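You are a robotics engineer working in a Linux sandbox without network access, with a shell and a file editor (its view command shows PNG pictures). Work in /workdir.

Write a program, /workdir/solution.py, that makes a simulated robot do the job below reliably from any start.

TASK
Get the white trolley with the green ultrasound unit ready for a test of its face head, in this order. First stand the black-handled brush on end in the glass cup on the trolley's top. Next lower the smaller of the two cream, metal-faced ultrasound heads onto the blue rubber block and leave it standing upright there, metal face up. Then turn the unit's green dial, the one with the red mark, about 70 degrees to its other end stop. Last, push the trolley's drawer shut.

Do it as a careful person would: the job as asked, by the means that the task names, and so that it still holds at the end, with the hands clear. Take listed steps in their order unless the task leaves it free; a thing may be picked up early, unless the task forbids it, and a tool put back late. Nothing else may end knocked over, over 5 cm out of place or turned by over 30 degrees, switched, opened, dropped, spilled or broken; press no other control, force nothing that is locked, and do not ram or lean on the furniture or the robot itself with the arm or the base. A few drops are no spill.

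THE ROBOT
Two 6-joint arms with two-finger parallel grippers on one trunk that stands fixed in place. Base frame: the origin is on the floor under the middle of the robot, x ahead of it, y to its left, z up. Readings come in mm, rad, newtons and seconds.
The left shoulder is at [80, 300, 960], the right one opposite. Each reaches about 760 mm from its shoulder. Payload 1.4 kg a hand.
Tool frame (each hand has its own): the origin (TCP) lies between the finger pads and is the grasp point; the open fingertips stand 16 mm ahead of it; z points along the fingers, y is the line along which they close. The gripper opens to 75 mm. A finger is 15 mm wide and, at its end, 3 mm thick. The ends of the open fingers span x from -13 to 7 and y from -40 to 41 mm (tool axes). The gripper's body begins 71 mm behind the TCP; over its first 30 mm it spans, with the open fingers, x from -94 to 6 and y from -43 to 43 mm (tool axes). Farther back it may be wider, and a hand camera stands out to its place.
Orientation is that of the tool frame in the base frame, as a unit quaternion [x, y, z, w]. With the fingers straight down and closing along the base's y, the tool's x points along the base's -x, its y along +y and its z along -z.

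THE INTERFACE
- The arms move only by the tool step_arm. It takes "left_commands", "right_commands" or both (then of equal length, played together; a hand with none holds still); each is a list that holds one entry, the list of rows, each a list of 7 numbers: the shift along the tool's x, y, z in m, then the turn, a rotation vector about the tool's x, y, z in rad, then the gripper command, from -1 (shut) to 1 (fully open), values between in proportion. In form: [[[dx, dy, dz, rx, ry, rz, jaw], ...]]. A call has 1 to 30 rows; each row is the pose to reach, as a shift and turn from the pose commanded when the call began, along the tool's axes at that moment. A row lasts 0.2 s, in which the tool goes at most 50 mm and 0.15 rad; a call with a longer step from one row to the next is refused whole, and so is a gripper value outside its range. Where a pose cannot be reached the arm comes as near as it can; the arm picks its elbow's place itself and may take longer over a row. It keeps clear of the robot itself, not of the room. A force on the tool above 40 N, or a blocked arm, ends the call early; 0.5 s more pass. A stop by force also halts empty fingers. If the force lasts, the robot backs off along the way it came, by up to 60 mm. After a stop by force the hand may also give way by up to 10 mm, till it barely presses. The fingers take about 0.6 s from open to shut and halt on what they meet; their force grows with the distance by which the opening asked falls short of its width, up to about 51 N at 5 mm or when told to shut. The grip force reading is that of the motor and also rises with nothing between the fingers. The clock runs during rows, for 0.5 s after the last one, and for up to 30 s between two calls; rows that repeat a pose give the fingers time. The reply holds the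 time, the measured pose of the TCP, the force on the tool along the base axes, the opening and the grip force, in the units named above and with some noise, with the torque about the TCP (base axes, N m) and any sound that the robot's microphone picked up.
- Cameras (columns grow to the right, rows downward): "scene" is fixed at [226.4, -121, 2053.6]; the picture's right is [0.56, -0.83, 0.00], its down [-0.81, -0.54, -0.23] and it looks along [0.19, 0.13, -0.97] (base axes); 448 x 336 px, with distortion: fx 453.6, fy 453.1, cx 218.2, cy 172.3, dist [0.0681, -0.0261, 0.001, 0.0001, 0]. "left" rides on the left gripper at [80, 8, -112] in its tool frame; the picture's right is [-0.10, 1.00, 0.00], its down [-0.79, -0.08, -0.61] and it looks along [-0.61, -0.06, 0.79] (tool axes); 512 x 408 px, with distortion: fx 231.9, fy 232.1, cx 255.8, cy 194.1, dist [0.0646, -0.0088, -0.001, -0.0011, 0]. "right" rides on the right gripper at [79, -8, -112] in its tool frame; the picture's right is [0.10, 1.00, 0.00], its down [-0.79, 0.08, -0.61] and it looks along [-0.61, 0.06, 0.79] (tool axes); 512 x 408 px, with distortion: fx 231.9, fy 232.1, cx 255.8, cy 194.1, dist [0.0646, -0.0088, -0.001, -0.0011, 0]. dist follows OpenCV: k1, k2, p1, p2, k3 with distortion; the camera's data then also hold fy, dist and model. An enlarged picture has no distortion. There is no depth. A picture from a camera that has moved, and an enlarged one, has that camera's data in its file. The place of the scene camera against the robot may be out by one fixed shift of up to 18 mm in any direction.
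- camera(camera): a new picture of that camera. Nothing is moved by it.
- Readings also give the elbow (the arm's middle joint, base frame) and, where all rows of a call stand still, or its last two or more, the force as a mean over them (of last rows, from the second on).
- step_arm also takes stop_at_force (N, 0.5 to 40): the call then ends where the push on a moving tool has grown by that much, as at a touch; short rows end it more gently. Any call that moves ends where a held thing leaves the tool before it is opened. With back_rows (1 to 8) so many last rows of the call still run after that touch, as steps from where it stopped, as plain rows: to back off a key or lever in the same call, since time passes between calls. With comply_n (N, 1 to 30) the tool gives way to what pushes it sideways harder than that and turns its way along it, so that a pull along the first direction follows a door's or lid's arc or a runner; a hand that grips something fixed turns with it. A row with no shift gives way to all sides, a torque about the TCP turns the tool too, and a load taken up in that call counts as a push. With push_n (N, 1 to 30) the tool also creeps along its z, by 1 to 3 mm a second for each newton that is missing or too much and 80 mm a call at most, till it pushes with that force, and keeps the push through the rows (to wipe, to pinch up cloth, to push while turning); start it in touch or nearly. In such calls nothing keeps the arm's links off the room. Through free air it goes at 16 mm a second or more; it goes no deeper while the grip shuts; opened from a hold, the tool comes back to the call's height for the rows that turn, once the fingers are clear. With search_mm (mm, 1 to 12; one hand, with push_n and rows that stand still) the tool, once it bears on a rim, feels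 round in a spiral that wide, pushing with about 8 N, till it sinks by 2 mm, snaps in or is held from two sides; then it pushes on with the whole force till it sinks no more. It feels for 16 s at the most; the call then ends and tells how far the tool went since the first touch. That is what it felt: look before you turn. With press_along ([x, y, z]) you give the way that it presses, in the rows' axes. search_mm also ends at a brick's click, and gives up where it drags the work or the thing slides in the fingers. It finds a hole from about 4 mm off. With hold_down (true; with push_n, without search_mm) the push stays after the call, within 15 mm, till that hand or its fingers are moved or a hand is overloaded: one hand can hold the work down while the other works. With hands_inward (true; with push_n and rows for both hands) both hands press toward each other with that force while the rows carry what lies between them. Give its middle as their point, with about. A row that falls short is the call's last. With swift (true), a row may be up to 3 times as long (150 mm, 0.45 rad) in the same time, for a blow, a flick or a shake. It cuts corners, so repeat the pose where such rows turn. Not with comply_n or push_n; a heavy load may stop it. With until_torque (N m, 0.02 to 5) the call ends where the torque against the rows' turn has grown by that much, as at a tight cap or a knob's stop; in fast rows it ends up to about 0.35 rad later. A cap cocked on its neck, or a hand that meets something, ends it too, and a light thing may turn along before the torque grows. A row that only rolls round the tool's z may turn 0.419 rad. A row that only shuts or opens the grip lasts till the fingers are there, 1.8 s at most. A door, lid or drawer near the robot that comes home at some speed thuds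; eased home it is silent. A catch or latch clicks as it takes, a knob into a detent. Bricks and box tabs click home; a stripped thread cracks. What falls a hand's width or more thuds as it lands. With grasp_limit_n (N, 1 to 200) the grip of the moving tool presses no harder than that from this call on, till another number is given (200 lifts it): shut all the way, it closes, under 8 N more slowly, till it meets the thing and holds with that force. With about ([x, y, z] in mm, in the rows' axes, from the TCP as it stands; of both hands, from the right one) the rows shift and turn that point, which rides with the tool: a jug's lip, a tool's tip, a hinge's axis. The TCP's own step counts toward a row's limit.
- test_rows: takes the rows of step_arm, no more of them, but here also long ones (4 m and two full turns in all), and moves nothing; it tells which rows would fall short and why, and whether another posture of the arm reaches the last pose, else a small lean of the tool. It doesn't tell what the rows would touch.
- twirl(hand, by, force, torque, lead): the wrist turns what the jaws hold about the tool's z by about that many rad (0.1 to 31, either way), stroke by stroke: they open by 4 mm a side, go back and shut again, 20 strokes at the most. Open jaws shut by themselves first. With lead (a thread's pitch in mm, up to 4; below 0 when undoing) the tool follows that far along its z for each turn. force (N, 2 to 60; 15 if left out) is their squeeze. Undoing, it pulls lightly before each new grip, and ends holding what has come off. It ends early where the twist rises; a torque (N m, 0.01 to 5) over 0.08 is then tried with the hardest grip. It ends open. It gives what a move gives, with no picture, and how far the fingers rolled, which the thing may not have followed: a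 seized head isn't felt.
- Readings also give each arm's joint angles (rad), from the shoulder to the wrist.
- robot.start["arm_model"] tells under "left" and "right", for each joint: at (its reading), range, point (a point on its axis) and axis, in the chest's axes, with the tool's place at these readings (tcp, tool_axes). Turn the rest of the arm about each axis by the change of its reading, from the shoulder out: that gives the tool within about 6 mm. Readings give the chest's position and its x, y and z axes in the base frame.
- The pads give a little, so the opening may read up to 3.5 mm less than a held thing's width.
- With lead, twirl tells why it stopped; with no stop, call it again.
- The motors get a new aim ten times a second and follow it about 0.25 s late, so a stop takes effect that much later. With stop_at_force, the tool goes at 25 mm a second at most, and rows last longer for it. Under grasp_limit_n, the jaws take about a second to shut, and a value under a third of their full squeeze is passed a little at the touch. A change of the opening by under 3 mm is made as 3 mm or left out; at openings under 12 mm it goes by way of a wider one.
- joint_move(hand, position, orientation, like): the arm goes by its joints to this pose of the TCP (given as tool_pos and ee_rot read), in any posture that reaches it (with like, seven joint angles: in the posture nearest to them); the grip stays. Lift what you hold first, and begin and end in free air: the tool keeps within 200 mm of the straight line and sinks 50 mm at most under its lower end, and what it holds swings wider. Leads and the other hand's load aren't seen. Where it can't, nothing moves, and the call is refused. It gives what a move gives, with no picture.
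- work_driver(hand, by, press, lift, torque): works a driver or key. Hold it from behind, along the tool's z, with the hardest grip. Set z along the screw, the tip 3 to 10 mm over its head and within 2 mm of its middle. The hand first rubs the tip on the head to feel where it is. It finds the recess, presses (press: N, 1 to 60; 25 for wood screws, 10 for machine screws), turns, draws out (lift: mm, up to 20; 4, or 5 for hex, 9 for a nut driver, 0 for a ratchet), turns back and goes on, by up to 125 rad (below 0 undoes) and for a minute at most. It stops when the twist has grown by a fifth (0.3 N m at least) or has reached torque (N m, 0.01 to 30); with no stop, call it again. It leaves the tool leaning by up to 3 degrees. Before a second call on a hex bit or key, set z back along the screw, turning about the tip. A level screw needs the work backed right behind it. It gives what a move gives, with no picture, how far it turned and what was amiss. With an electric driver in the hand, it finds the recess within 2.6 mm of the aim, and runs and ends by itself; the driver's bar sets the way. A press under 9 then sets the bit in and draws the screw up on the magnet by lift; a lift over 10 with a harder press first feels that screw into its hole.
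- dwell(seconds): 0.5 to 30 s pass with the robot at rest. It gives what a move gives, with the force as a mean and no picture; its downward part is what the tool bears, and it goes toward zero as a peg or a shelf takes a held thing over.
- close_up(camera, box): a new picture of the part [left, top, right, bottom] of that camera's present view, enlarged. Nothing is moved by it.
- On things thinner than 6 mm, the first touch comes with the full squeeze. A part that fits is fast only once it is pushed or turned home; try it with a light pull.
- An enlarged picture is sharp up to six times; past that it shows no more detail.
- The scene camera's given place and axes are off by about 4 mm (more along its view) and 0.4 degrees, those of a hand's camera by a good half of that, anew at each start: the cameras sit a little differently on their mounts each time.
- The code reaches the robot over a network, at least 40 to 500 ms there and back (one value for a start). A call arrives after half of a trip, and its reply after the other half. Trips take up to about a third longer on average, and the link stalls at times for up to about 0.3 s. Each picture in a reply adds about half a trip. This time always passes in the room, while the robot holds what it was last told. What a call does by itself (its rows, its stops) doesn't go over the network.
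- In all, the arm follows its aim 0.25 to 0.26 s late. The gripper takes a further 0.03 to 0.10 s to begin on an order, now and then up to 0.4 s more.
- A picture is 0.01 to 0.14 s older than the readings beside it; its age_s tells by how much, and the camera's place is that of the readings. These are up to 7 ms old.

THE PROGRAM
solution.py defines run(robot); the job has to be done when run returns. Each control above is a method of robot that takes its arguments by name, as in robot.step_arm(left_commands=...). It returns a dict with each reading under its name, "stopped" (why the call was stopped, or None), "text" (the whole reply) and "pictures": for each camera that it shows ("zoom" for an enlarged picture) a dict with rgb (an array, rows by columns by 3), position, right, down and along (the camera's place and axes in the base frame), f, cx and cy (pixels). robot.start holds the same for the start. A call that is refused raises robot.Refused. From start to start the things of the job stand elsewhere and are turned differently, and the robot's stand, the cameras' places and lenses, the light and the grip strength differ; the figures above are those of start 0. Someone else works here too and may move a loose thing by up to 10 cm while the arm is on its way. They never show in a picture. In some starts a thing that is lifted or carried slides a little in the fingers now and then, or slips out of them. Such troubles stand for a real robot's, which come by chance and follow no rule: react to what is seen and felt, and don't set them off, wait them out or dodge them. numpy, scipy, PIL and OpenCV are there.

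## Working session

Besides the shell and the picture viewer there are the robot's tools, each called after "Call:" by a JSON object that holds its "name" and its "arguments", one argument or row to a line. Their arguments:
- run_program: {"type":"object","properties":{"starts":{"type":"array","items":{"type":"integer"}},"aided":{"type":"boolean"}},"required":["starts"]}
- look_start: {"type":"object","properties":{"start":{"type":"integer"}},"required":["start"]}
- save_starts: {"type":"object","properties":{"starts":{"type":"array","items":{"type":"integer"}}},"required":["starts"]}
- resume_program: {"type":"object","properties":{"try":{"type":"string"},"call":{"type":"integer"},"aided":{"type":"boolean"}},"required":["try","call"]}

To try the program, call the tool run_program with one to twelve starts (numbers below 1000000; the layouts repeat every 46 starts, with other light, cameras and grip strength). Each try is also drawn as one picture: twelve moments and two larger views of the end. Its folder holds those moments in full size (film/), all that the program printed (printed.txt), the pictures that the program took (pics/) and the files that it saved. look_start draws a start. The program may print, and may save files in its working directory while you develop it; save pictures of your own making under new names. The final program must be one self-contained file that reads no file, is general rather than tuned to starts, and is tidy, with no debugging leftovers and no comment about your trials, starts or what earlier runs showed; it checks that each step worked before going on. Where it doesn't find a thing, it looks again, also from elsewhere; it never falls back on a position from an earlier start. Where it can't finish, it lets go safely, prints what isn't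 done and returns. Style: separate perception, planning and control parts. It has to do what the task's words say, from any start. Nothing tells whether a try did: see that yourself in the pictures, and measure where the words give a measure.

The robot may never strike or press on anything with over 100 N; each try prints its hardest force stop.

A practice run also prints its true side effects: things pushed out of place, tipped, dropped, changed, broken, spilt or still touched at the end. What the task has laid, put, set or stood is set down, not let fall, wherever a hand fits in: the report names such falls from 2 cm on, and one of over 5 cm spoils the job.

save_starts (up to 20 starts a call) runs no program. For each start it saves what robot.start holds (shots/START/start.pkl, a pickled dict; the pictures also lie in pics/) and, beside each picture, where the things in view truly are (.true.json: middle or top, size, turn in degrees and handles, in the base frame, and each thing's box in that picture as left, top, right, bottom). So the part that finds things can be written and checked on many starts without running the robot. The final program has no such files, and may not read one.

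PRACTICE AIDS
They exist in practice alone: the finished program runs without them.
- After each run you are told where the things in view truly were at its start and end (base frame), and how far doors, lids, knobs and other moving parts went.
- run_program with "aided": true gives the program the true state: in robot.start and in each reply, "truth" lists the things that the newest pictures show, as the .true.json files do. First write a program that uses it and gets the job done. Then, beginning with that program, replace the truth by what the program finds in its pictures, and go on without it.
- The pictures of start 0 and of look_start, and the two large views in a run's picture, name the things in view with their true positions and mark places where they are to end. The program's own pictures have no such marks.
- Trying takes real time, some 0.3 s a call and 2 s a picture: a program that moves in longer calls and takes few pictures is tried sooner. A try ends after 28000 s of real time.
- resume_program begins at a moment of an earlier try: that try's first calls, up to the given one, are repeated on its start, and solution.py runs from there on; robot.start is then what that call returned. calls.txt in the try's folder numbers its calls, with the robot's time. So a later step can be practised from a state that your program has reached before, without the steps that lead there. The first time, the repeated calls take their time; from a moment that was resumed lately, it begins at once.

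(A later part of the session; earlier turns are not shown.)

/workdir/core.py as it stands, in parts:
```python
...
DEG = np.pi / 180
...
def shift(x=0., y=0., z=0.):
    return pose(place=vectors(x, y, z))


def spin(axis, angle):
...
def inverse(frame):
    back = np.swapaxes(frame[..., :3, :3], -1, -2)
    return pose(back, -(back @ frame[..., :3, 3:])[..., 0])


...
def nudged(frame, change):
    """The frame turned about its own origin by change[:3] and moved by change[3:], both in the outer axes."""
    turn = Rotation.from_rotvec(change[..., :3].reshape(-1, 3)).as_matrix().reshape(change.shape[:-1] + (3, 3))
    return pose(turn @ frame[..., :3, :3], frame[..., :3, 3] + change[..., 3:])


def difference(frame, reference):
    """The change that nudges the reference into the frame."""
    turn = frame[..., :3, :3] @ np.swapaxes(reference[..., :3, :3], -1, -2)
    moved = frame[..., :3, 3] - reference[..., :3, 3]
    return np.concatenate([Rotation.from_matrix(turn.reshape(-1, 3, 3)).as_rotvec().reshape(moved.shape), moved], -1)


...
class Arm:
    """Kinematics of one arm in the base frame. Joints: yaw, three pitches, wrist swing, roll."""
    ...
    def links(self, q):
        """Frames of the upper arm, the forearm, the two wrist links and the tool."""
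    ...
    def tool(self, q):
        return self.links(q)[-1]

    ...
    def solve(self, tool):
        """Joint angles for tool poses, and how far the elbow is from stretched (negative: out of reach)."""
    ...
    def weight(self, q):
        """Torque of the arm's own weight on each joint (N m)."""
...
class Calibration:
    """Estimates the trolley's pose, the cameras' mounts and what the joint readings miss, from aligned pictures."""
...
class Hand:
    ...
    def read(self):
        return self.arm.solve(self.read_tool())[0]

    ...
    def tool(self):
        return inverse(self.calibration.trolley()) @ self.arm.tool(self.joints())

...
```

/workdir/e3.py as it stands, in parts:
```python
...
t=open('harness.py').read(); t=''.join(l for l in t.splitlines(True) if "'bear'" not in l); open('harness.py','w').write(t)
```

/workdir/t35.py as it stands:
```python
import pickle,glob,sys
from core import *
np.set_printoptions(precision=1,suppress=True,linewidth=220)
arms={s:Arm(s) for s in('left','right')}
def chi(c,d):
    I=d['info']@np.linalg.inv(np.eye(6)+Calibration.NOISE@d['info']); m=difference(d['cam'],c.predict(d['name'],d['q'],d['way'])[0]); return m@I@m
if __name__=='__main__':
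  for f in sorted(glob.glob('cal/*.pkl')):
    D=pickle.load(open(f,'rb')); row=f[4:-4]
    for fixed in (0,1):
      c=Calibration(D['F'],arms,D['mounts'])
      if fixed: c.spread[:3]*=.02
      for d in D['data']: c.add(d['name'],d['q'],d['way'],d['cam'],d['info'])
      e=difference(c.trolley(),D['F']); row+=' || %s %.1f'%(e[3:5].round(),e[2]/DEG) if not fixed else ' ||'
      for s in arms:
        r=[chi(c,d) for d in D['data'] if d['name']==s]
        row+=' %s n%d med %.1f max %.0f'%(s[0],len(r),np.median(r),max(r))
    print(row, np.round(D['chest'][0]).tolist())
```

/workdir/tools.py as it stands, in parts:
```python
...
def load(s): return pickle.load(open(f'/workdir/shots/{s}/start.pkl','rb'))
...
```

```bash
cd /workdir && cat src/1_geometry.py | sed -n 1,111p; ls cal; python build.py; python t35.py
```

```text
"""Gets the ultrasound trolley ready: brush into the cup, face head onto the block, dial turned, drawer shut.

Lengths are in mm, angles in rad. All work is done in the trolley's frame: x runs along its front from left to
right, y from its front to its back, z up from the floor. Parts: geometry, models, perception, planning, control, job.
"""
import copy
from collections import namedtuple

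import cv2
import numpy as np
from scipy.sparse.csgraph import dijkstra
from scipy.spatial.transform import Rotation

# ======================================================================================================================
# Geometry
# ======================================================================================================================

X, Y, Z = 0, 1, 2
UP, FRONT = np.array([0., 0., 1.]), np.array([0., -1., 0.])
DEG = np.pi / 180


def unit(v):
    v = np.asarray(v, float)
    return v / (np.linalg.norm(v, axis=-1, keepdims=True) + 1e-12)


def length(v):
    return np.linalg.norm(v, axis=-1)


def vectors(x, y, z):
    return np.stack(np.broadcast_arrays(x, y, z), -1).astype(float)


def grid(*axes):
    return np.stack(np.meshgrid(*axes, indexing='ij'), -1).reshape(-1, len(axes)).astype(float)


def pose(turn=np.eye(3), place=(0., 0., 0.)):
    """One 4x4 pose or a stack of them."""
    turn, place = np.asarray(turn, float), np.asarray(place, float)
    result = np.zeros(np.broadcast_shapes(turn.shape[:-2], place.shape[:-1]) + (4, 4))
    result[..., :3, :3], result[..., :3, 3], result[..., 3, 3] = turn, place, 1
    return result


def shift(x=0., y=0., z=0.):
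    return pose(place=vectors(x, y, z))


def spin(axis, angle):
    angle = np.asarray(angle, float)
    i, j = (axis + 1) % 3, (axis + 2) % 3
    result = np.zeros(angle.shape + (4, 4))
    result[..., axis, axis] = result[..., 3, 3] = 1
    result[..., i, i] = result[..., j, j] = np.cos(angle)
    result[..., j, i], result[..., i, j] = np.sin(angle), -np.sin(angle)
    return result


def inverse(frame):
    back = np.swapaxes(frame[..., :3, :3], -1, -2)
    return pose(back, -(back @ frame[..., :3, 3:])[..., 0])


def carry(frame, points):
    """Points (n x 3) of a frame, or of each of a stack of frames, in the outer frame."""
    return np.asarray(points, float) @ np.swapaxes(frame[..., :3, :3], -1, -2) + frame[..., None, :3, 3]


def facing(place, z_axis, x_hint):
    z_axis = unit(z_axis)
    y_axis = unit(np.cross(z_axis, x_hint))
    return pose(np.stack(np.broadcast_arrays(np.cross(y_axis, z_axis), y_axis, z_axis), -1), place)


def nudged(frame, change):
    """The frame turned about its own origin by change[:3] and moved by change[3:], both in the outer axes."""
    turn = Rotation.from_rotvec(change[..., :3].reshape(-1, 3)).as_matrix().reshape(change.shape[:-1] + (3, 3))
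    return pose(turn @ frame[..., :3, :3], frame[..., :3, 3] + change[..., 3:])


def difference(frame, reference):
    """The change that nudges the reference into the frame."""
    turn = frame[..., :3, :3] @ np.swapaxes(reference[..., :3, :3], -1, -2)
    moved = frame[..., :3, 3] - reference[..., :3, 3]
    return np.concatenate([Rotation.from_matrix(turn.reshape(-1, 3, 3)).as_rotvec().reshape(moved.shape), moved], -1)


def slide(start, end, steps):
    """Poses along the straight way from start to end, both included; for stacks, along the second axis."""
    change = difference(end, start)[..., None, :] * np.linspace(0, 1, steps + 1)[:, None]
    return nudged(start[..., None, :, :], change)


def ray_entry(eye, rays, boxes):
    """Where each ray first enters each box, in lengths of that ray; infinite for a miss."""
    boxes = np.asarray(boxes, np.float32) - np.repeat(eye, 2).astype(np.float32)
    slope = 1 / np.where(np.abs(rays) < 1e-9, 1e-9, rays).astype(np.float32)
    near, far = 0., np.inf
    for axis in (X, Y, Z):
        low, high = slope[..., axis, None] * boxes[:, 2 * axis], slope[..., axis, None] * boxes[:, 2 * axis + 1]
        near, far = np.maximum(near, np.minimum(low, high)), np.minimum(far, np.maximum(low, high))
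    return np.where(near < far, near, np.inf)


def chain(start, end, count, radius):
    return [(*centre, radius) for centre in np.linspace(start, end, count)]


021_start100.pkl
021_start107.pkl
021_start108.pkl
021_start113.pkl
021_start120.pkl
021_start130.pkl
023_start138.pkl
023_start139.pkl
023_start140.pkl
023_start141.pkl
023_start142.pkl
023_start143.pkl
023_start144.pkl
023_start145.pkl
023_start148.pkl
023_start150.pkl
023_start152.pkl
023_start157.pkl
2047 lines; longest 120
021_start100 || [-11.  -5.] -1.0 l n12 med 0.5 max 3 r n11 med 1.9 max 4 || l n12 med 0.4 max 2 r n11 med 5.5 max 75 [-0.0, 0.0, 960.0]
021_start107 || [6. 6.] 0.8 l n20 med 1.3 max 7 r n6 med 1.8 max 4 || l n20 med 2.4 max 8 r n6 med 4.6 max 9 [-0.0, 0.0, 960.0]
021_start108 || [-12.   7.] 0.9 l n23 med 1.1 max 13 r n6 med 1.3 max 4 || l n23 med 7.0 max 30 r n6 med 1.3 max 4 [-0.0, 0.0, 960.0]
021_start113 || [-0.  6.] 0.5 l n9 med 0.5 max 1 r n11 med 2.7 max 6 || l n9 med 0.9 max 2 r n11 med 2.7 max 7 [0.0, 0.0, 960.0]
021_start120 || [ 7. -6.] 0.0 l n4 med 1.2 max 2 r n31 med 1.2 max 42 || l n4 med 1.7 max 6 r n31 med 1.5 max 59 [-0.0, -0.0, 960.0]
021_start130 || [5. 2.] -0.0 l n5 med 0.5 max 1 r n15 med 3.4 max 15 || l n5 med 1.0 max 2 r n15 med 3.7 max 17 [0.0, -0.0, 960.0]
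023_start138 || [ 1. -4.] -0.9 l n13 med 1.0 max 7 r n9 med 2.1 max 6 || l n13 med 2.0 max 4 r n9 med 3.7 max 7 [-0.0, 0.0, 960.0]
023_start139 || [-10. -12.] -1.5 l n9 med 0.7 max 4 r n27 med 3.7 max 39 || l n9 med 0.5 max 4 r n27 med 6.2 max 83 [-0.0, 0.0, 960.0]
023_start140 || [-5.  7.] 0.9 l n11 med 0.6 max 7 r n12 med 1.0 max 8 || l n11 med 2.3 max 10 r n12 med 1.3 max 9 [0.0, -0.0, 960.0]
023_start141 || [-23.  -7.] -1.2 l n11 med 0.5 max 2 r n13 med 1.9 max 6 || l n11 med 1.6 max 4 r n13 med 26.9 max 149 [0.0, -0.0, 960.0]
023_start142 || [ 1. -1.] -0.6 l n9 med 0.8 max 2 r n14 med 2.6 max 16 || l n9 med 0.8 max 1 r n14 med 3.3 max 15 [-0.0, -0.0, 960.0]
023_start143 || [2. 6.] 0.6 l n9 med 0.7 max 1 r n11 med 1.7 max 7 || l n9 med 0.8 max 2 r n11 med 3.4 max 8 [-0.0, -0.0, 960.0]
023_start144 || [  1. -10.] -1.2 l n9 med 0.4 max 1 r n14 med 0.7 max 5 || l n9 med 1.8 max 4 r n14 med 1.4 max 6 [0.0, -0.0, 960.0]
023_start145 || [-3. -0.] 0.0 l n9 med 0.9 max 2 r n12 med 1.3 max 5 || l n9 med 0.8 max 3 r n12 med 1.2 max 6 [-0.0, -0.0, 960.0]
023_start148 || [-11.  15.] 1.6 l n9 med 0.5 max 2 r n14 med 2.6 max 10 || l n9 med 5.5 max 20 r n14 med 2.2 max 8 [0.0, -0.0, 960.0]
023_start150 || [ -1. -11.] -1.2 l n9 med 0.2 max 1 r n11 med 0.8 max 2 || l n9 med 0.8 max 2 r n11 med 2.4 max 10 [0.0, -0.0, 960.0]
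023_start152 || [-12.  -1.] -0.2 l n12 med 0.7 max 13 r n15 med 1.7 max 3 || l n12 med 1.9 max 14 r n15 med 4.8 max 22 [0.0, 0.0, 960.0]
023_start157 || [  3. -17.] -1.7 l n10 med 1.4 max 5 r n6 med 7.7 max 19 || l n10 med 1.4 max 7 r n6 med 10.5 max 48 [-0.0, -0.0, 960.0]
```

```bash
cd /workdir && cat > t36.py <<'EOF'
"""Which further error terms do the aligned pictures support? Marginal likelihood over all runs."""
import pickle,glob,sys
from core import *
from scipy.optimize import minimize
np.set_printoptions(precision=2,suppress=True,linewidth=220)
arms={s:Arm(s) for s in('left','right')}
# groups: name, size, initial spread
G=[('off%d'%j,1,2.6*DEG) for j in range(6)]+[('sag%d'%j,1,.2*DEG) for j in range(1,6)]+[('play',6,.08*DEG),('mrot',3,.25*DEG),('mpos',3,2.2),
   ('basexy',2,2.),('basez',1,2.),('basetilt',2,.3*DEG),('len',3,1.),('gain',6,.004),('sin',12,.2*DEG),('skew',10,.1*DEG),('focal',1,.003),('twist',3,.05*DEG)]
IDX={};n=0
for g,k,s in G: IDX[g]=slice(n,n+k); n+=k
N=n; S0=np.concatenate([[s]*k for g,k,s in G])
MEAN=np.zeros(N); MEAN[6:11]=np.array([.05,.1,.4,.3,0])*DEG; MEAN[IDX['play']]=np.array([-.12]+[-.04]*5)*DEG
def cam(arm,mount,q,way,p):
    w=arm.weight(q); I=IDX
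    qq=q+p[:,:6]+np.c_[0*p[:,0],p[:,6:11]]*w+p[:,I['play']]*way+p[:,I['gain']]*(q-arm.rest)+p[:,I['sin']][:,:6]*np.sin(q)+p[:,I['sin']][:,6:]*np.cos(q)
    qq=qq.T; k=p[:,I['skew']].T; L=p[:,I['len']].T; t=p[:,I['basetilt']].T; b=p[:,I['basexy']].T; tw=p[:,I['twist']].T
    f=shift(arm.base[0]+b[0],arm.base[1]+b[1],arm.base[2]+p[:,I['basez']][:,0])@spin(X,t[0])@spin(Y,t[1])@spin(Z,qq[0])@shift(x=arm.SHOULDER)@spin(X,k[0])@spin(Y,tw[0]*w[1]*0)@spin(Y,qq[1])
    f=f@shift(z=arm.UPPER+L[0])@spin(X,k[1])@spin(Z,k[2])@spin(Y,qq[2])
    f=f@shift(x=-arm.ELBOW,z=arm.FORE+L[1])@spin(X,k[3])@spin(Z,k[4])@spin(Y,qq[3])
    f=f@shift(z=arm.WRIST+L[2])@spin(Z,k[5])@spin(X,qq[4])@spin(Y,k[6])@spin(Z,qq[5])@shift(x=arm.TOOL_X,z=arm.TOOL_Z)
    return f@nudged(mount,np.c_[p[:,I['mrot']],p[:,I['mpos']]])
def prepare(f):
    D=pickle.load(open(f,'rb')); out=[]
    for s in arms:
        ds=[d for d in D['data'] if d['name']==s and d['n']>40]
        keep=[]
        for d in ds: keep=[e for e in keep if np.abs(e['q']-d['q']).max()>1e-3]+[d]
        ds=keep; p=MEAN.copy(); Fi=inverse(D['F'])
        Is=[d['info']@np.linalg.inv(np.eye(6)+Calibration.NOISE@d['info']) for d in ds]
        for it in range(5):
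            Js,rs=[],[]
            for d in ds:
                c=Fi@cam(arms[s],D['mounts'][s],d['q'],d['way'],p+1e-3*np.r_[np.zeros((1,N)),np.diag(S0)])
                J=difference(c[1:],c[0]).T/(1e-3*S0); r=difference(d['cam'],c[0])
                v=c[0][:3,3]-np.array([45,60,857]); J[:,IDX['focal']]=np.r_[0,0,0,v][:,None]; r=r-J[:,IDX['focal']]@p[IDX['focal']]
                Js.append(J); rs.append(r+J@(p-MEAN))
            A=np.diag(S0**-2.)+sum(J.T@I@J for J,I in zip(Js,Is)); b=sum(J.T@I@r for J,I,r in zip(Js,Is,rs))
            p=MEAN+S0*np.linalg.solve(A*np.outer(S0,S0),S0*b)
        chi=[(r-J@(p-MEAN))@I@(r-J@(p-MEAN)) for J,I,r in zip(Js,Is,rs)]
        out.append(dict(run=f[4:-4],side=s,J=np.array(Js),r=np.array(rs),info=np.array([d['info'] for d in ds]),chi=np.array(chi),ds=ds,p=p,mount=D['mounts'][s],F=D['F']))
    return out
if __name__=='__main__':
    P=[o for f in sorted(glob.glob('cal/*.pkl')) for o in prepare(f)]
    pickle.dump(P,open('prep.pkl','wb'))
    for o in P: print(o['run'],o['side'],len(o['chi']),'med %.1f max %.0f'%(np.median(o['chi']),o['chi'].max()),'base',o['p'][IDX['basexy']],o['p'][IDX['basez']],o['p'][IDX['basetilt']]/DEG)
EOF
time python t36.py
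```

```text
021_start100 left 11 med 0.4 max 2 base [ 0.71 -0.14] [0.38] [ 0.03 -0.09]
021_start100 right 10 med 1.1 max 2 base [ 7.24 -1.23] [0.12] [-0.07 -0.37]
021_start107 left 20 med 0.7 max 4 base [-3.48  1.62] [-0.28] [-0.1   0.03]
021_start107 right 5 med 1.8 max 3 base [-2.9  -0.67] [-0.09] [ 0.02 -0.48]
021_start108 left 21 med 1.0 max 6 base [ 6.86 -0.23] [0.33] [-0.24  0.03]
021_start108 right 5 med 0.4 max 1 base [-0.27  0.44] [-0.03] [-0.16 -0.34]
021_start113 left 9 med 0.4 max 1 base [ 1.69 -1.05] [0.16] [-0.12 -0.  ]
021_start113 right 10 med 1.3 max 2 base [-2.24 -0.27] [1.23] [-0.34 -0.32]
021_start120 left 4 med 0.6 max 2 base [-1.72  1.23] [-0.11] [ 0.03 -0.29]
021_start120 right 25 med 1.2 max 16 base [-6.03  5.26] [3.4] [-0.14 -0.36]
021_start130 left 4 med 0.3 max 1 base [-0.78 -0.5 ] [0.03] [ 0.1  -0.18]
021_start130 right 15 med 1.7 max 7 base [-3.45  0.26] [1.76] [-0.19 -0.42]
023_start138 left 10 med 0.8 max 2 base [-2.16 -0.05] [-0.12] [ 0.2  -0.09]
023_start138 right 9 med 0.6 max 1 base [ 0.72 -2.37] [1.3] [-0.05 -0.61]
023_start139 left 9 med 0.3 max 3 base [-0.94  0.31] [-0.06] [-0.   0.1]
023_start139 right 27 med 2.1 max 12 base [ 9.92 -2.67] [3.83] [-0.19 -0.91]
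023_start140 left 10 med 0.9 max 4 base [ 4.03 -0.2 ] [0.31] [ 0.02 -0.  ]
023_start140 right 10 med 0.4 max 1 base [-0.66  1.02] [1.11] [-0.01 -0.37]
023_start141 left 9 med 0.5 max 1 base [ 2.89 -0.65] [0.28] [-0.12  0.06]
023_start141 right 12 med 2.0 max 6 base [14.57 -2.4 ] [0.11] [-0.17 -0.67]
023_start142 left 9 med 0.3 max 1 base [-1.54  0.47] [-0.29] [0.09 0.  ]
023_start142 right 14 med 1.3 max 3 base [ 0.66 -2.49] [1.51] [-0.31 -0.64]
023_start143 left 9 med 0.5 max 1 base [ 0.74 -0.37] [0.36] [-0.04 -0.02]
023_start143 right 9 med 0.9 max 3 base [-3.74  0.64] [1.86] [-0.08 -0.33]
023_start144 left 9 med 0.4 max 1 base [-2.92  1.02] [-0.1] [ 0.06 -0.  ]
023_start144 right 13 med 0.4 max 2 base [ 1.63 -0.33] [0.41] [-0.03 -0.22]
023_start145 left 9 med 0.7 max 2 base [0.75 1.07] [-1.] [-0.03  0.22]
023_start145 right 12 med 0.4 max 2 base [ 0.98 -0.36] [0.86] [-0.28 -0.22]
023_start148 left 9 med 0.8 max 4 base [ 6.35 -2.33] [0.69] [-0.31  0.2 ]
023_start148 right 12 med 1.0 max 3 base [ 0.7  -0.92] [2.93] [-0.01 -0.45]
023_start150 left 9 med 0.1 max 1 base [-2.15  0.87] [-0.65] [0.08 0.04]
023_start150 right 10 med 0.6 max 1 base [2.61 1.42] [0.28] [ 0.   -0.13]
023_start152 left 10 med 0.9 max 4 base [3.52 0.32] [0.53] [-0.13  0.2 ]
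023_start152 right 14 med 0.8 max 1 base [ 5.98 -0.62] [0.73] [ 0.04 -0.56]
023_start157 left 8 med 0.3 max 2 base [-2.31  0.36] [0.96] [-0.1  -0.02]
023_start157 right 5 med 2.8 max 4 base [4.55 1.16] [-0.33] [-0.08 -0.6 ]
real	0m2.906s
user	0m2.946s
sys	0m0.071s
```

```bash
cd /workdir && cat > t37.py <<'EOF'
from t36 import *
P=pickle.load(open('prep.pkl','rb'))
names=[g+(str(i) if k>1 else '') for g,k,s in G for i in range(k)]
def nll(x,P,grad=True):
    S=S0*np.exp(x[:N]); mu=x[N:2*N]*S0; noise=np.diag(np.r_[[np.exp(x[-2])*.12*DEG]*3,[np.exp(x[-1])*.7]*3])**2
    tot=0; g=np.zeros_like(x)
    for o in P:
        k=o['chi']<12; J=o['J'][k]; r=o['r'][k]-J@mu; inf=o['info'][k]
        M=np.linalg.inv(np.eye(6)+noise@inf); I=inf@M
        A=np.eye(N)+np.einsum('nia,nij,njb->ab',J*S,I,J*S,optimize=True); b=np.einsum('nia,nij,nj->a',J*S,I,r,optimize=True)
        C=np.linalg.inv(A); m=C@b
        tot+=.5*(np.einsum('ni,nij,nj->',r,I,r)-b@m+np.linalg.slogdet(A)[1]-np.linalg.slogdet(M)[1].sum())
        g[:N]+=1-np.diag(C)-m**2; g[N:2*N]-=m/S*S0
        e=np.einsum('nij,nj->ni',I,r-(J*S)@m); IJ=I@(J*S)
        d=(np.einsum('nii->ni',I)-np.einsum('nia,ab,nib->ni',IJ,C,IJ,optimize=True)-e**2).sum(0)*np.diag(noise)
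        g[-2]+=d[:3].sum(); g[-1]+=d[3:].sum()
    tot+=.5*(x[N:2*N]**2).sum()/4; g[N:2*N]+=x[N:2*N]/4
    return tot,g
if __name__=='__main__':
    x=np.zeros(2*N+2); print(nll(x,P)[0])
    r=minimize(nll,x,args=(P,),jac=True,method='L-BFGS-B',bounds=[(-4,3)]*N+[(None,None)]*N+[(-3,2)]*2,options=dict(maxiter=300))
    print(r.fun,'noise',np.exp(r.x[-2:])*(.12,.7))
    for i,nm in enumerate(names):
        u=1 if nm[:4] in('mpos','len0','len1','len2') or nm[:6] in('basexy','basez') else .01 if nm[:4] in('gain','foca') else DEG
        print('%-10s mean %6.2f spread %6.2f'%(nm,(MEAN[i]+r.x[N+i]*S0[i])/u,S0[i]*np.exp(r.x[i])/u),end='\n' if i%3==2 else ' | ')
    np.save('hyper.npy',r.x)
EOF
time python t37.py
```

```text
2995.0221380071616
2216.169346658873 noise [0.01 0.45]
off0       mean   0.01 spread   0.49 | off1       mean   0.26 spread   0.17 | off2       mean  -0.21 spread   0.17
off3       mean   0.23 spread   2.51 | off4       mean  -0.37 spread   1.38 | off5       mean   0.29 spread   2.43
sag1       mean   0.02 spread   0.01 | sag2       mean   0.08 spread   0.01 | sag3       mean   0.35 spread   0.01
sag4       mean   0.48 spread   0.03 | sag5       mean  -0.02 spread   0.18 | play0      mean  -0.14 spread   0.02
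play1      mean  -0.04 spread   0.00 | play2      mean  -0.02 spread   0.00 | play3      mean  -0.01 spread   0.00
play4      mean  -0.04 spread   0.02 | play5      mean  -0.03 spread   0.00 | mrot0      mean  -0.07 spread   0.17
mrot1      mean  -0.04 spread   0.19 | mrot2      mean  -0.12 spread   0.35 | mpos0      mean   0.32 spread   2.19
mpos1      mean  -0.65 spread   1.05 | mpos2      mean   0.98 spread   2.30 | basexy0    mean   1.62 spread  10.07
basexy1    mean   0.38 spread   2.48 | basez      mean   1.77 spread   1.94 | basetilt0  mean  -0.17 spread   0.11
basetilt1  mean  -0.59 spread   0.24 | len0       mean  -1.06 spread   1.06 | len1       mean  -0.03 spread   0.07
len2       mean   0.14 spread   0.03 | gain0      mean   0.54 spread   0.01 | gain1      mean   0.47 spread   0.01
gain2      mean  -0.55 spread   0.05 | gain3      mean   0.16 spread   0.01 | gain4      mean   0.52 spread   0.01
gain5      mean   0.15 spread   0.01 | sin0       mean  -0.46 spread   0.00 | sin1       mean  -0.10 spread   0.01
sin2       mean  -0.13 spread   0.24 | sin3       mean  -0.05 spread   0.01 | sin4       mean  -0.59 spread   0.01
sin5       mean  -0.14 spread   0.00 | sin6       mean  -0.06 spread   0.01 | sin7       mean  -0.02 spread   0.01
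sin8       mean  -0.36 spread   0.05 | sin9       mean   0.13 spread   0.01 | sin10      mean   0.36 spread   0.01
sin11      mean   0.01 spread   0.00 | skew0      mean  -0.06 spread   0.09 | skew1      mean   0.01 spread   0.02
skew2      mean   0.02 spread   0.03 | skew3      mean  -0.03 spread   0.02 | skew4      mean  -0.01 spread   0.07
skew5      mean   0.04 spread   0.00 | skew6      mean  -0.01 spread   0.00 | skew7      mean   0.00 spread   0.10
skew8      mean   0.00 spread   0.10 | skew9      mean   0.00 spread   0.10 | focal      mean   0.01 spread   0.08
twist0     mean   0.00 spread   0.05 | twist1     mean   0.00 spread   0.05 | twist2     mean   0.00 spread   0.05
real	0m6.030s
user	0m11.330s
sys	0m0.099s
```

```bash
cd /workdir && cat > t38.py <<'EOF'
from t37 import *
x=np.load('hyper.npy'); S=S0*np.exp(x[:N]); mu=x[N:2*N]*S0; noise=np.diag(np.r_[[np.exp(x[-2])*.12*DEG]*3,[np.exp(x[-1])*.7]*3])**2
for o in P:
    k=o['chi']<12; J=o['J'][k]; r=o['r'][k]-J@mu; inf=o['info'][k]; I=inf@np.linalg.inv(np.eye(6)+noise@inf)
    C=np.linalg.inv(np.eye(N)+np.einsum('nia,nij,njb->ab',J*S,I,J*S)); p=MEAN+mu+S*(C@np.einsum('nia,nij,nj->a',J*S,I,r)); sd=S*np.sqrt(np.diag(C))
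    print(o['run'][4:],o['side'][0],'off',p[:6]/DEG,'base',p[IDX['basexy']].round(1),sd[IDX['basexy']].round(1),p[IDX['basez']].round(1),'tilt',p[IDX['basetilt']]/DEG, 'mpos',p[IDX['mpos']].round(1))
EOF
python t38.py; python - <<'EOF'
import pickle,numpy as np
np.set_printoptions(precision=2,suppress=True,linewidth=200)
for r in ('023_start141','023_start139','023_start143'):
    s=pickle.load(open('/workdir/runs/%s/rec.pkl'%r,'rb'))[0][2]
    for side in('left','right'):
        m=s['arm_model'][side]; print(r,side,[np.round(j['point'],1).tolist() for j in (m['joints'] if isinstance(m,dict) and 'joints' in m else m)][:3])
EOF
```

```text
start100 l off [-0.1   0.26 -0.24  0.72 -1.42  1.54] base [ 2.7 -0.6] [1.7 1.4] [1.7] tilt [-0.15 -0.54] mpos [-0.4 -1.2  1.2]
start100 r off [-0.36  0.27 -0.25  4.08 -1.25  0.78] base [14.4 -1.6] [0.7 1. ] [0.9] tilt [-0.21 -0.65] mpos [ 1.  -0.8  1.3]
start107 l off [-0.1  -0.01 -0.23 -1.63 -0.35 -0.23] base [-6.8  2.9] [0.7 0.6] [-0.6] tilt [-0.06 -0.46] mpos [1.5 0.6 0.1]
start107 r off [ 0.1   0.29 -0.22 -3.65 -0.02  0.12] base [-12.5   0.3] [2.2 1.6] [1.9] tilt [-0.17 -0.93] mpos [-1.4 -1.5  0.3]
start108 l off [-0.51  0.24 -0.21  2.88 -1.51  1.61] base [10.4  0.5] [0.6 0.8] [0.1] tilt [-0.29 -0.44] mpos [-4.8 -0.7  6.7]
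start108 r off [ 0.45  0.29 -0.23 -2.02  0.66 -0.96] base [-2.3  2.3] [2.4 1.6] [1.3] tilt [-0.2  -0.72] mpos [-2.5 -0.5  2.5]
start113 l off [-0.49  0.24 -0.18  0.81 -2.25  3.11] base [ 4.9 -1.9] [1.6 1.2] [1.5] tilt [-0.22 -0.46] mpos [ 3.2 -0.1  1.3]
start113 r off [-0.22  0.28 -0.16 -1.39 -1.18 -0.74] base [-4.1 -0.5] [0.8 0.9] [2.2] tilt [-0.3  -0.83] mpos [1.9 0.2 0.1]
start120 l off [ 0.39  0.28 -0.23 -1.3  -0.62 -3.89] base [-7.8  2.2] [2.2 1.6] [2.3] tilt [-0.15 -0.8 ] mpos [ 2.2 -1.3 -0.3]
start120 r off [ 0.82  0.37 -0.33 -2.19  3.17 -2.06] base [-8.2  5.9] [0.7 0.8] [4.] tilt [-0.09 -0.74] mpos [-2.4 -1.9 -0.8]
start130 l off [ 0.06  0.3  -0.2  -1.17 -0.74  3.04] base [-5.2 -1.8] [1.8 1.6] [1.8] tilt [-0.14 -0.69] mpos [ 0.9 -1.   1.3]
start130 r off [ 0.21  0.3  -0.1  -2.06  0.82  2.89] base [-7.2  0.6] [0.7 0.9] [2.5] tilt [-0.16 -0.74] mpos [-0.3 -0.7  2.4]
start138 l off [-0.79  0.13 -0.26 -2.55 -1.32  3.19] base [-9.   1.1] [1.7 1.1] [2.7] tilt [-0.18 -0.53] mpos [-1.4 -1.3  2. ]
start138 r off [-0.9   0.36 -0.07 -0.02 -2.56  6.09] base [ 2.1 -5. ] [1.1 1.2] [3.] tilt [-0.14 -0.82] mpos [ 4.6 -2.  -3.5]
start139 l off [-0.06  0.26 -0.24 -2.21  0.21  2.49] base [-5.3  0.4] [1.6 1.3] [2.5] tilt [-0.18 -0.37] mpos [ 0.2 -0.3  1.2]
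start139 r off [ 0.3   0.55 -0.04  4.54  0.51  1.42] base [17.1 -3.2] [0.6 0.7] [5.3] tilt [-0.16 -0.63] mpos [ 4.6 -1.9  1. ]
start140 l off [ 0.11  0.3  -0.17  2.8  -1.27  1.77] base [12.7 -1.1] [1.8 1.2] [-0.5] tilt [-0.1  -0.53] mpos [-3.  -0.2  2.3]
start140 r off [ 0.25  0.21 -0.23 -0.29  0.92 -2.05] base [-0.3  2.7] [0.7 1. ] [2.7] tilt [-0.08 -0.56] mpos [ 1.9 -1.3 -1.4]
start141 l off [ 0.07  0.29 -0.17  2.77 -0.67 -1.06] base [12.7 -0.3] [2.  1.4] [0.6] tilt [-0.17 -0.51] mpos [ 0.3 -1.   2.3]
start141 r off [ 0.26  0.36 -0.    5.4   0.18  3.42] base [25.2 -1.3] [0.8 0.9] [-1.1] tilt [-0.23 -0.63] mpos [-2.4 -0.9  4.6]
start142 l off [ 1.03  0.28 -0.21 -1.37  1.92 -0.91] base [-4.8  2.1] [1.8 1.4] [1.9] tilt [-0.14 -0.42] mpos [ 2.  -0.3  0.6]
start142 r off [-0.71  0.31 -0.27 -0.19 -2.78  1.46] base [ 1.3 -3.3] [0.7 1. ] [1.9] tilt [-0.31 -0.86] mpos [ 0.5 -0.8 -1.6]
start143 l off [-0.14  0.23 -0.16  0.29 -1.39  0.36] base [1.9 0.4] [1.7 1.3] [1.7] tilt [-0.21 -0.55] mpos [0.5 0.7 1.3]
start143 r off [ 0.16  0.28 -0.14 -2.71 -0.03 -3.37] base [-8.7  1.3] [1.  1.2] [3.7] tilt [-0.16 -0.78] mpos [ 3.2 -1.8 -2.4]
start144 l off [ 0.17  0.25 -0.25 -3.11  0.25  0.1 ] base [-11.7   2.3] [1.8 1.3] [2.8] tilt [-0.19 -0.39] mpos [ 1.   0.3 -0.2]
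start144 r off [ 0.03  0.14 -0.37  0.85 -0.23  0.38] base [ 3.4 -0.1] [0.8 0.9] [1.4] tilt [-0.08 -0.36] mpos [ 1.7 -1.   0.2]
start145 l off [ 0.82  0.23 -0.31  0.15  2.45 -0.19] base [2.2 2.8] [1.7 1.4] [0.6] tilt [-0.14 -0.28] mpos [-1.9 -0.   2.3]
start145 r off [ 0.04  0.16 -0.29  0.21 -0.2  -0.9 ] base [1.4 0.5] [0.9 0.9] [2.3] tilt [-0.19 -0.45] mpos [ 0.7 -0.9  1.9]
start148 l off [-0.13  0.33 -0.16  4.54 -1.42  3.51] base [21.8 -2.6] [1.7 1.4] [0.7] tilt [-0.16 -0.48] mpos [-2.   0.   3.9]
start148 r off [ 0.53  0.3  -0.07 -1.05  1.42  1.24] base [-1.2 -0.1] [0.9 1.1] [4.] tilt [-0.13 -0.8 ] mpos [1.3 0.8 0.4]
start150 l off [ 0.37  0.2  -0.28 -1.4   0.07 -4.27] base [-7.3  2.4] [1.7 1.3] [2.3] tilt [-0.17 -0.38] mpos [ 0.6 -1.   0.1]
start150 r off [ 0.28  0.1  -0.42  1.46  0.66 -5.05] base [7.  2.8] [0.8 1.1] [1.2] tilt [-0.11 -0.24] mpos [ 2.2 -1.1 -2.6]
start152 l off [-0.11  0.24 -0.19  2.24 -0.32  0.49] base [9.5 2.1] [1.7 1.1] [1.5] tilt [-0.17 -0.36] mpos [-1.2 -0.1  2.9]
start152 r off [ 0.17  0.26 -0.18  2.25  0.04  1.14] base [10.7  0.2] [0.8 0.9] [2.] tilt [-0.09 -0.56] mpos [ 1.4 -0.4  2.7]
start157 l off [-0.52  0.19 -0.22 -2.71 -2.83 -1.54] base [-11.1  -1.1] [1.8 1.4] [3.] tilt [-0.19 -0.62] mpos [-1.3  0.6  1.7]
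start157 r off [-0.99  0.37 -0.17  5.26 -2.05 -2.3 ] base [19.5  2.8] [1.8 1.5] [-1.7] tilt [-0.29 -1.09] mpos [-0.9 -0.5  0.1]Traceback (most recent call last):
  File "<stdin>", line 6, in <module>
TypeError: string indices must be integers, not 'str'
```

```bash
cd /workdir && python - <<'EOF'
s=open('t36.py').read()
s=s.replace("('twist',3,.05*DEG)]","('twist',3,.5*DEG),('toolrot',3,.5*DEG),('baserot',3,.5*DEG),('comp',3,2*DEG)]")
s=s.replace("@spin(Y,tw[0]*w[1]*0)","")
s=s.replace("""    return f@nudged(mount""","""    Ls=arm.links(q); axes=np.array([Ls[2][:3,Y],Ls[3][:3,X],Ls[3][:3,Z]])
    f=nudged(f,np.c_[tw.T@axes+p[:,I['toolrot']]@Ls[-1][:3,:3].T+p[:,I['baserot']],np.zeros((len(p),3))])
    return f@nudged(mount""")
s=s.replace("    qq=qq.T;","""    qq=qq+np.c_[np.zeros((len(p),3)),p[:,I['comp']]]
    q0=np.array([0,.464,1.623,1.059,0,0]); cs=arm.tool(q0)[:3,3]-arm.tool(q0+np.c_[np.zeros((len(p),3)),p[:,I['comp']]])[:,:3,3]
    qq=qq.T;""")
s=s.replace("    f=shift(arm.base[0]+b[0]","    f=shift(*cs.T)@shift(arm.base[0]+b[0]")
open('t36.py','w').write(s)
s=open('t37.py').read(); s=s.replace("'basexy','basez')","'basexy','basez')"); open('t37.py','w').write(s)
EOF
python t36.py | head -0; python t37.py
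```

```text
2956.918977339267
2118.422294941947 noise [0.01 0.43]
off0       mean   0.01 spread   0.39 | off1       mean   0.31 spread   0.26 | off2       mean  -0.13 spread   0.07
off3       mean   0.21 spread   0.21 | off4       mean  -0.62 spread   0.97 | off5       mean   1.25 spread   0.09
sag1       mean   0.01 spread   0.01 | sag2       mean   0.08 spread   0.00 | sag3       mean   0.36 spread   0.00
sag4       mean   0.52 spread   0.11 | sag5       mean  -0.05 spread   0.17 | play0      mean  -0.14 spread   0.02
play1      mean  -0.04 spread   0.00 | play2      mean  -0.02 spread   0.00 | play3      mean  -0.01 spread   0.00
play4      mean  -0.04 spread   0.02 | play5      mean  -0.02 spread   0.00 | mrot0      mean  -0.36 spread   0.16
mrot1      mean  -0.34 spread   0.18 | mrot2      mean  -0.08 spread   0.10 | mpos0      mean   0.83 spread   2.14
mpos1      mean  -1.63 spread   1.30 | mpos2      mean   1.40 spread   2.21 | basexy0    mean   2.61 spread   0.07
basexy1    mean  -0.44 spread   0.06 | basez      mean   2.07 spread   1.61 | basetilt0  mean  -0.22 spread   0.10
basetilt1  mean  -0.59 spread   0.27 | len0       mean  -1.11 spread   0.93 | len1       mean  -0.20 spread   0.58
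len2       mean   0.06 spread   0.03 | gain0      mean   0.50 spread   0.01 | gain1      mean   0.55 spread   0.02
gain2      mean  -0.47 spread   0.04 | gain3      mean   0.06 spread   0.01 | gain4      mean   0.67 spread   0.01
gain5      mean   0.16 spread   0.01 | sin0       mean  -0.39 spread   0.00 | sin1       mean  -0.12 spread   0.01
sin2       mean  -0.15 spread   0.19 | sin3       mean   0.03 spread   0.01 | sin4       mean  -0.63 spread   0.00
sin5       mean  -0.14 spread   0.00 | sin6       mean  -0.07 spread   0.01 | sin7       mean  -0.00 spread   0.06
sin8       mean  -0.26 spread   0.04 | sin9       mean   0.16 spread   0.08 | sin10      mean   0.35 spread   0.01
sin11      mean   0.00 spread   0.00 | skew0      mean  -0.09 spread   0.10 | skew1      mean   0.01 spread   0.06
skew2      mean   0.02 spread   0.02 | skew3      mean  -0.02 spread   0.01 | skew4      mean  -0.03 spread   0.07
skew5      mean   0.09 spread   0.00 | skew6      mean   0.03 spread   0.00 | skew7      mean   0.00 spread   0.10
skew8      mean   0.00 spread   0.10 | skew9      mean   0.00 spread   0.10 | focal      mean   0.05 spread   0.01
twist0     mean  -0.07 spread   0.03 | twist1     mean  -0.07 spread   0.01 | twist2     mean  -0.37 spread   0.07
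toolrot0   mean   0.32 spread   0.01 | toolrot1   mean   0.31 spread   0.05 | toolrot2   mean  -0.37 spread   0.07
baserot0   mean   0.11 spread   0.01 | baserot1   mean   0.01 spread   0.01 | baserot2   mean   0.02 spread   0.12
comp0      mean  -0.10 spread   2.49 | comp1      mean   0.34 spread   0.67 | comp2      mean  -0.28 spread   2.48Exception ignored on flushing sys.stdout:
BrokenPipeError: [Errno 32] Broken pipe
```

```bash
cd /workdir && cat replay.py; for d in runs/*; do [ -f $d/rec.pkl ] && echo -n "$(basename $d):$(du -m $d/rec.pkl | cut -f1) "; done; df -h /workdir | tail -1
```

```text
"""Replays a recorded run through core.py's perception: yields (call index, camera name, Picture, camera pose)."""
import pickle, sys
from core import *
from tools import montage
class Fake:
    def __init__(s,start): s.start=start
def replay(path, upto=10**9):
    rec=pickle.load(open(path+'/rec.pkl','rb')); readings=dict(rec[0][2]); robot=Fake(rec[0][2])
    hands={s:Hand(robot,s,readings) for s in('left','right')}; S={}
    def screens():
        b=[post(*p[:2],p[2]-h/2,p[2]+h/2,0,r)[:6] for p,r,h in S.get('t',{}).values()]
        return np.reshape(b,(-1,6))
    def note(rep):
        for t in rep.get('truth') or []:
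            if t['name']=='white trolley drawer' and 'F' not in S:
                v=-unit(t['axis']); S['F']=pose(np.stack([[v[1],-v[0],0],v,UP],1),np.r_[np.array(t['centre'][:2])+v[:2]*(t['now']-100),0])
        for t in rep.get('truth') or []:
            z={'face ultrasound head':(20,138),'test block':(42,36),'stick cup':(26,90)}.get(t['name'])
            if z and 'F' in S: S.setdefault('t',{})[t['name']]=(carry(inverse(S['F']),[t['centre']])[0],*z)
    note(rec[0][2]); eyes=Eyes(robot,hands,screens,np.random.default_rng(0)); eyes.hands=hands
    last={}; 
    for k,(n,kw,rep) in enumerate(rec[1:upto+1],1):
        note(rep)
        if n!='close_up':
            before={s:h.read() for s,h in hands.items()}; readings.update(rep)
            for s,h in hands.items():
                if s+'_commands' in kw or kw.get('hand')==s: h.way=np.clip(h.way+(h.read()-before[s])/(0.1*DEG),-1,1); h.moves+=1
            continue
        name=kw['camera']; p=Picture(rep['pictures']['zoom']); p.rgb=rep['pictures']['zoom']['rgb']
        if eyes.calibration is None:
            f=[]
            for t in guess_trolley(p):
                eyes.use(t); p.cover[:]=1e4; f.append((eyes.fit('scene',p)[1],eyes.calibration.trolley()))
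            eyes.use(max(f,key=lambda e:e[0])[1]); continue
        mv=0 if name=='scene' else hands[name].moves
        if last.get(name,[None])[0]!=mv: cam=eyes.fit(name,p)[0]; last[name]=(mv,cam); v=View(p,cam,eyes.white.get(name)); eyes.white[name]=v.white
        else: cam=last[name][1]; eyes.mask(name,p,cam); v=View(p,cam,eyes.white[name])
        yield k,name,v,eyes
def edges_on(v):
    p=v.picture; im=p.rgb.copy(); e=Edges(p,p.pose); off,clear,shown=e.offsets(3)
    for px,o,c,s in zip(e.pixels,off,clear,shown):
        if s: cv2.circle(im,px.round().astype(int).tolist(),1,(0,255,0) if c>.1 and abs(o)<1.2 else (255,0,0),-1)
    return im
def shape_on(im,v,shape,T,col=(255,0,255)):
    for name,pts,nor,a in shape:
        px,d=v.picture.project(carry(T,pts[::3]))
        for q in px[(d>20)&(np.abs(px).max(1)<3000)].round().astype(int):
            if 0<=q[0]<im.shape[1] and 0<=q[1]<im.shape[0]: im[q[1],q[0]]=col
    return im
if __name__=='__main__':
    want=list(map(int,sys.argv[2:])); ims=[]
    for k,name,v,eyes in replay(sys.argv[1],max(want)):
        if k in want: ims.append(edges_on(v))
    montage(ims,min(len(ims),3),'/workdir/view.png')
005_start0:7 005_start15:7 005_start24:7 006_start14:10 006_start15:10 006_start18:10 006_start2:10 006_start24:10 006_start44:10 007_start0:55 007_start19:29 007_start2:55 013_start13:41 013_start16:14 013_start31:39 013_start4:32 013_start42:21 013_start7:11 014_start16:47 014_start42:40 014_start7:32 015_start0:55 015_start2:61 016_start19:42 016_start3:42 017_start19:65 017_start24:23 018_start47:22 018_start52:44 018_start54:36 018_start56:43 018_start58:337 018_start60:37 018_start64:37 018_start66:38 019_start19:38 019_start24:36 020_start19:46 020_start61:107 020_start65:32 021_start100:37 021_start107:38 021_start108:40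 021_start113:34 021_start120:63 021_start130:33 022_start101:36 022_start103:43 022_start117:123 023_start138:35 023_start139:60 023_start140:36 023_start141:38 023_start142:37 023_start143:33 023_start144:36 023_start145:33 023_start148:37 023_start150:34 023_start152:41 023_start157:34 /dev/vda        252G  5.4G   76G   7% /
```

```bash
cd /workdir && export OMP_NUM_THREADS=1 OPENBLAS_NUM_THREADS=1; (timeout 560 python t34.py 007_start0 007_start19 007_start2 013_start13 013_start31 013_start4 013_start42 014_start16 014_start7 016_start3 017_start19 017_start24 018_start47 > /tmp/a.txt 2>&1 &) ; timeout 560 python t34.py 018_start52 018_start54 018_start56 018_start60 018_start64 018_start66 020_start61 020_start65 022_start101 022_start103 006_start15 006_start18 006_start14 006_start44 > /tmp/b.txt 2>&1; sleep 15; cat /tmp/a.txt /tmp/b.txt | tail -40
```

```text
Traceback (most recent call last):
  File "/workdir/t34.py", line 20, in <module>
    for k,name,v,eyes in replay('runs/'+run):
                         ~~~~~~^^^^^^^^^^^^^
  File "/workdir/replay.py", line 8, in replay
    rec=pickle.load(open(path+'/rec.pkl','rb')); readings=dict(rec[0][2]); robot=Fake(rec[0][2])
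                                                               ~~~~~~^^^
IndexError: tuple index out of range
018_start52 33
018_start54 26
018_start56 32
018_start60 28
018_start64 29
018_start66 28
020_start61 100
020_start65 26
022_start101 25
022_start103 32
Traceback (most recent call last):
  File "/workdir/t34.py", line 20, in <module>
    for k,name,v,eyes in replay('runs/'+run):
                         ~~~~~~^^^^^^^^^^^^^
  File "/workdir/replay.py", line 8, in replay
    rec=pickle.load(open(path+'/rec.pkl','rb')); readings=dict(rec[0][2]); robot=Fake(rec[0][2])
                                                               ~~~~~~^^^
KeyError: 2
```

```bash
cd /workdir && export OMP_NUM_THREADS=1 OPENBLAS_NUM_THREADS=1; (for r in 013_start13 013_start31 013_start4 013_start42 014_start16 014_start7 014_start42 015_start0; do python t34.py $r 2>&1 | tail -1; done > /tmp/a.txt &) ; for r in 016_start3 016_start19 017_start19 017_start24 018_start47 019_start19 019_start24 020_start19 015_start2; do python t34.py $r 2>&1 | tail -1; done; sleep 20; cat /tmp/a.txt
```

```text
016_start3 30
016_start19 24
017_start19 37
017_start24 19
018_start47 17
019_start19 24
019_start24 29
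020_start19 32
015_start2 34
013_start13 28
013_start31 28
013_start4 25
013_start42 20
014_start16 33
014_start7 23
014_start42 26
015_start0 39
```

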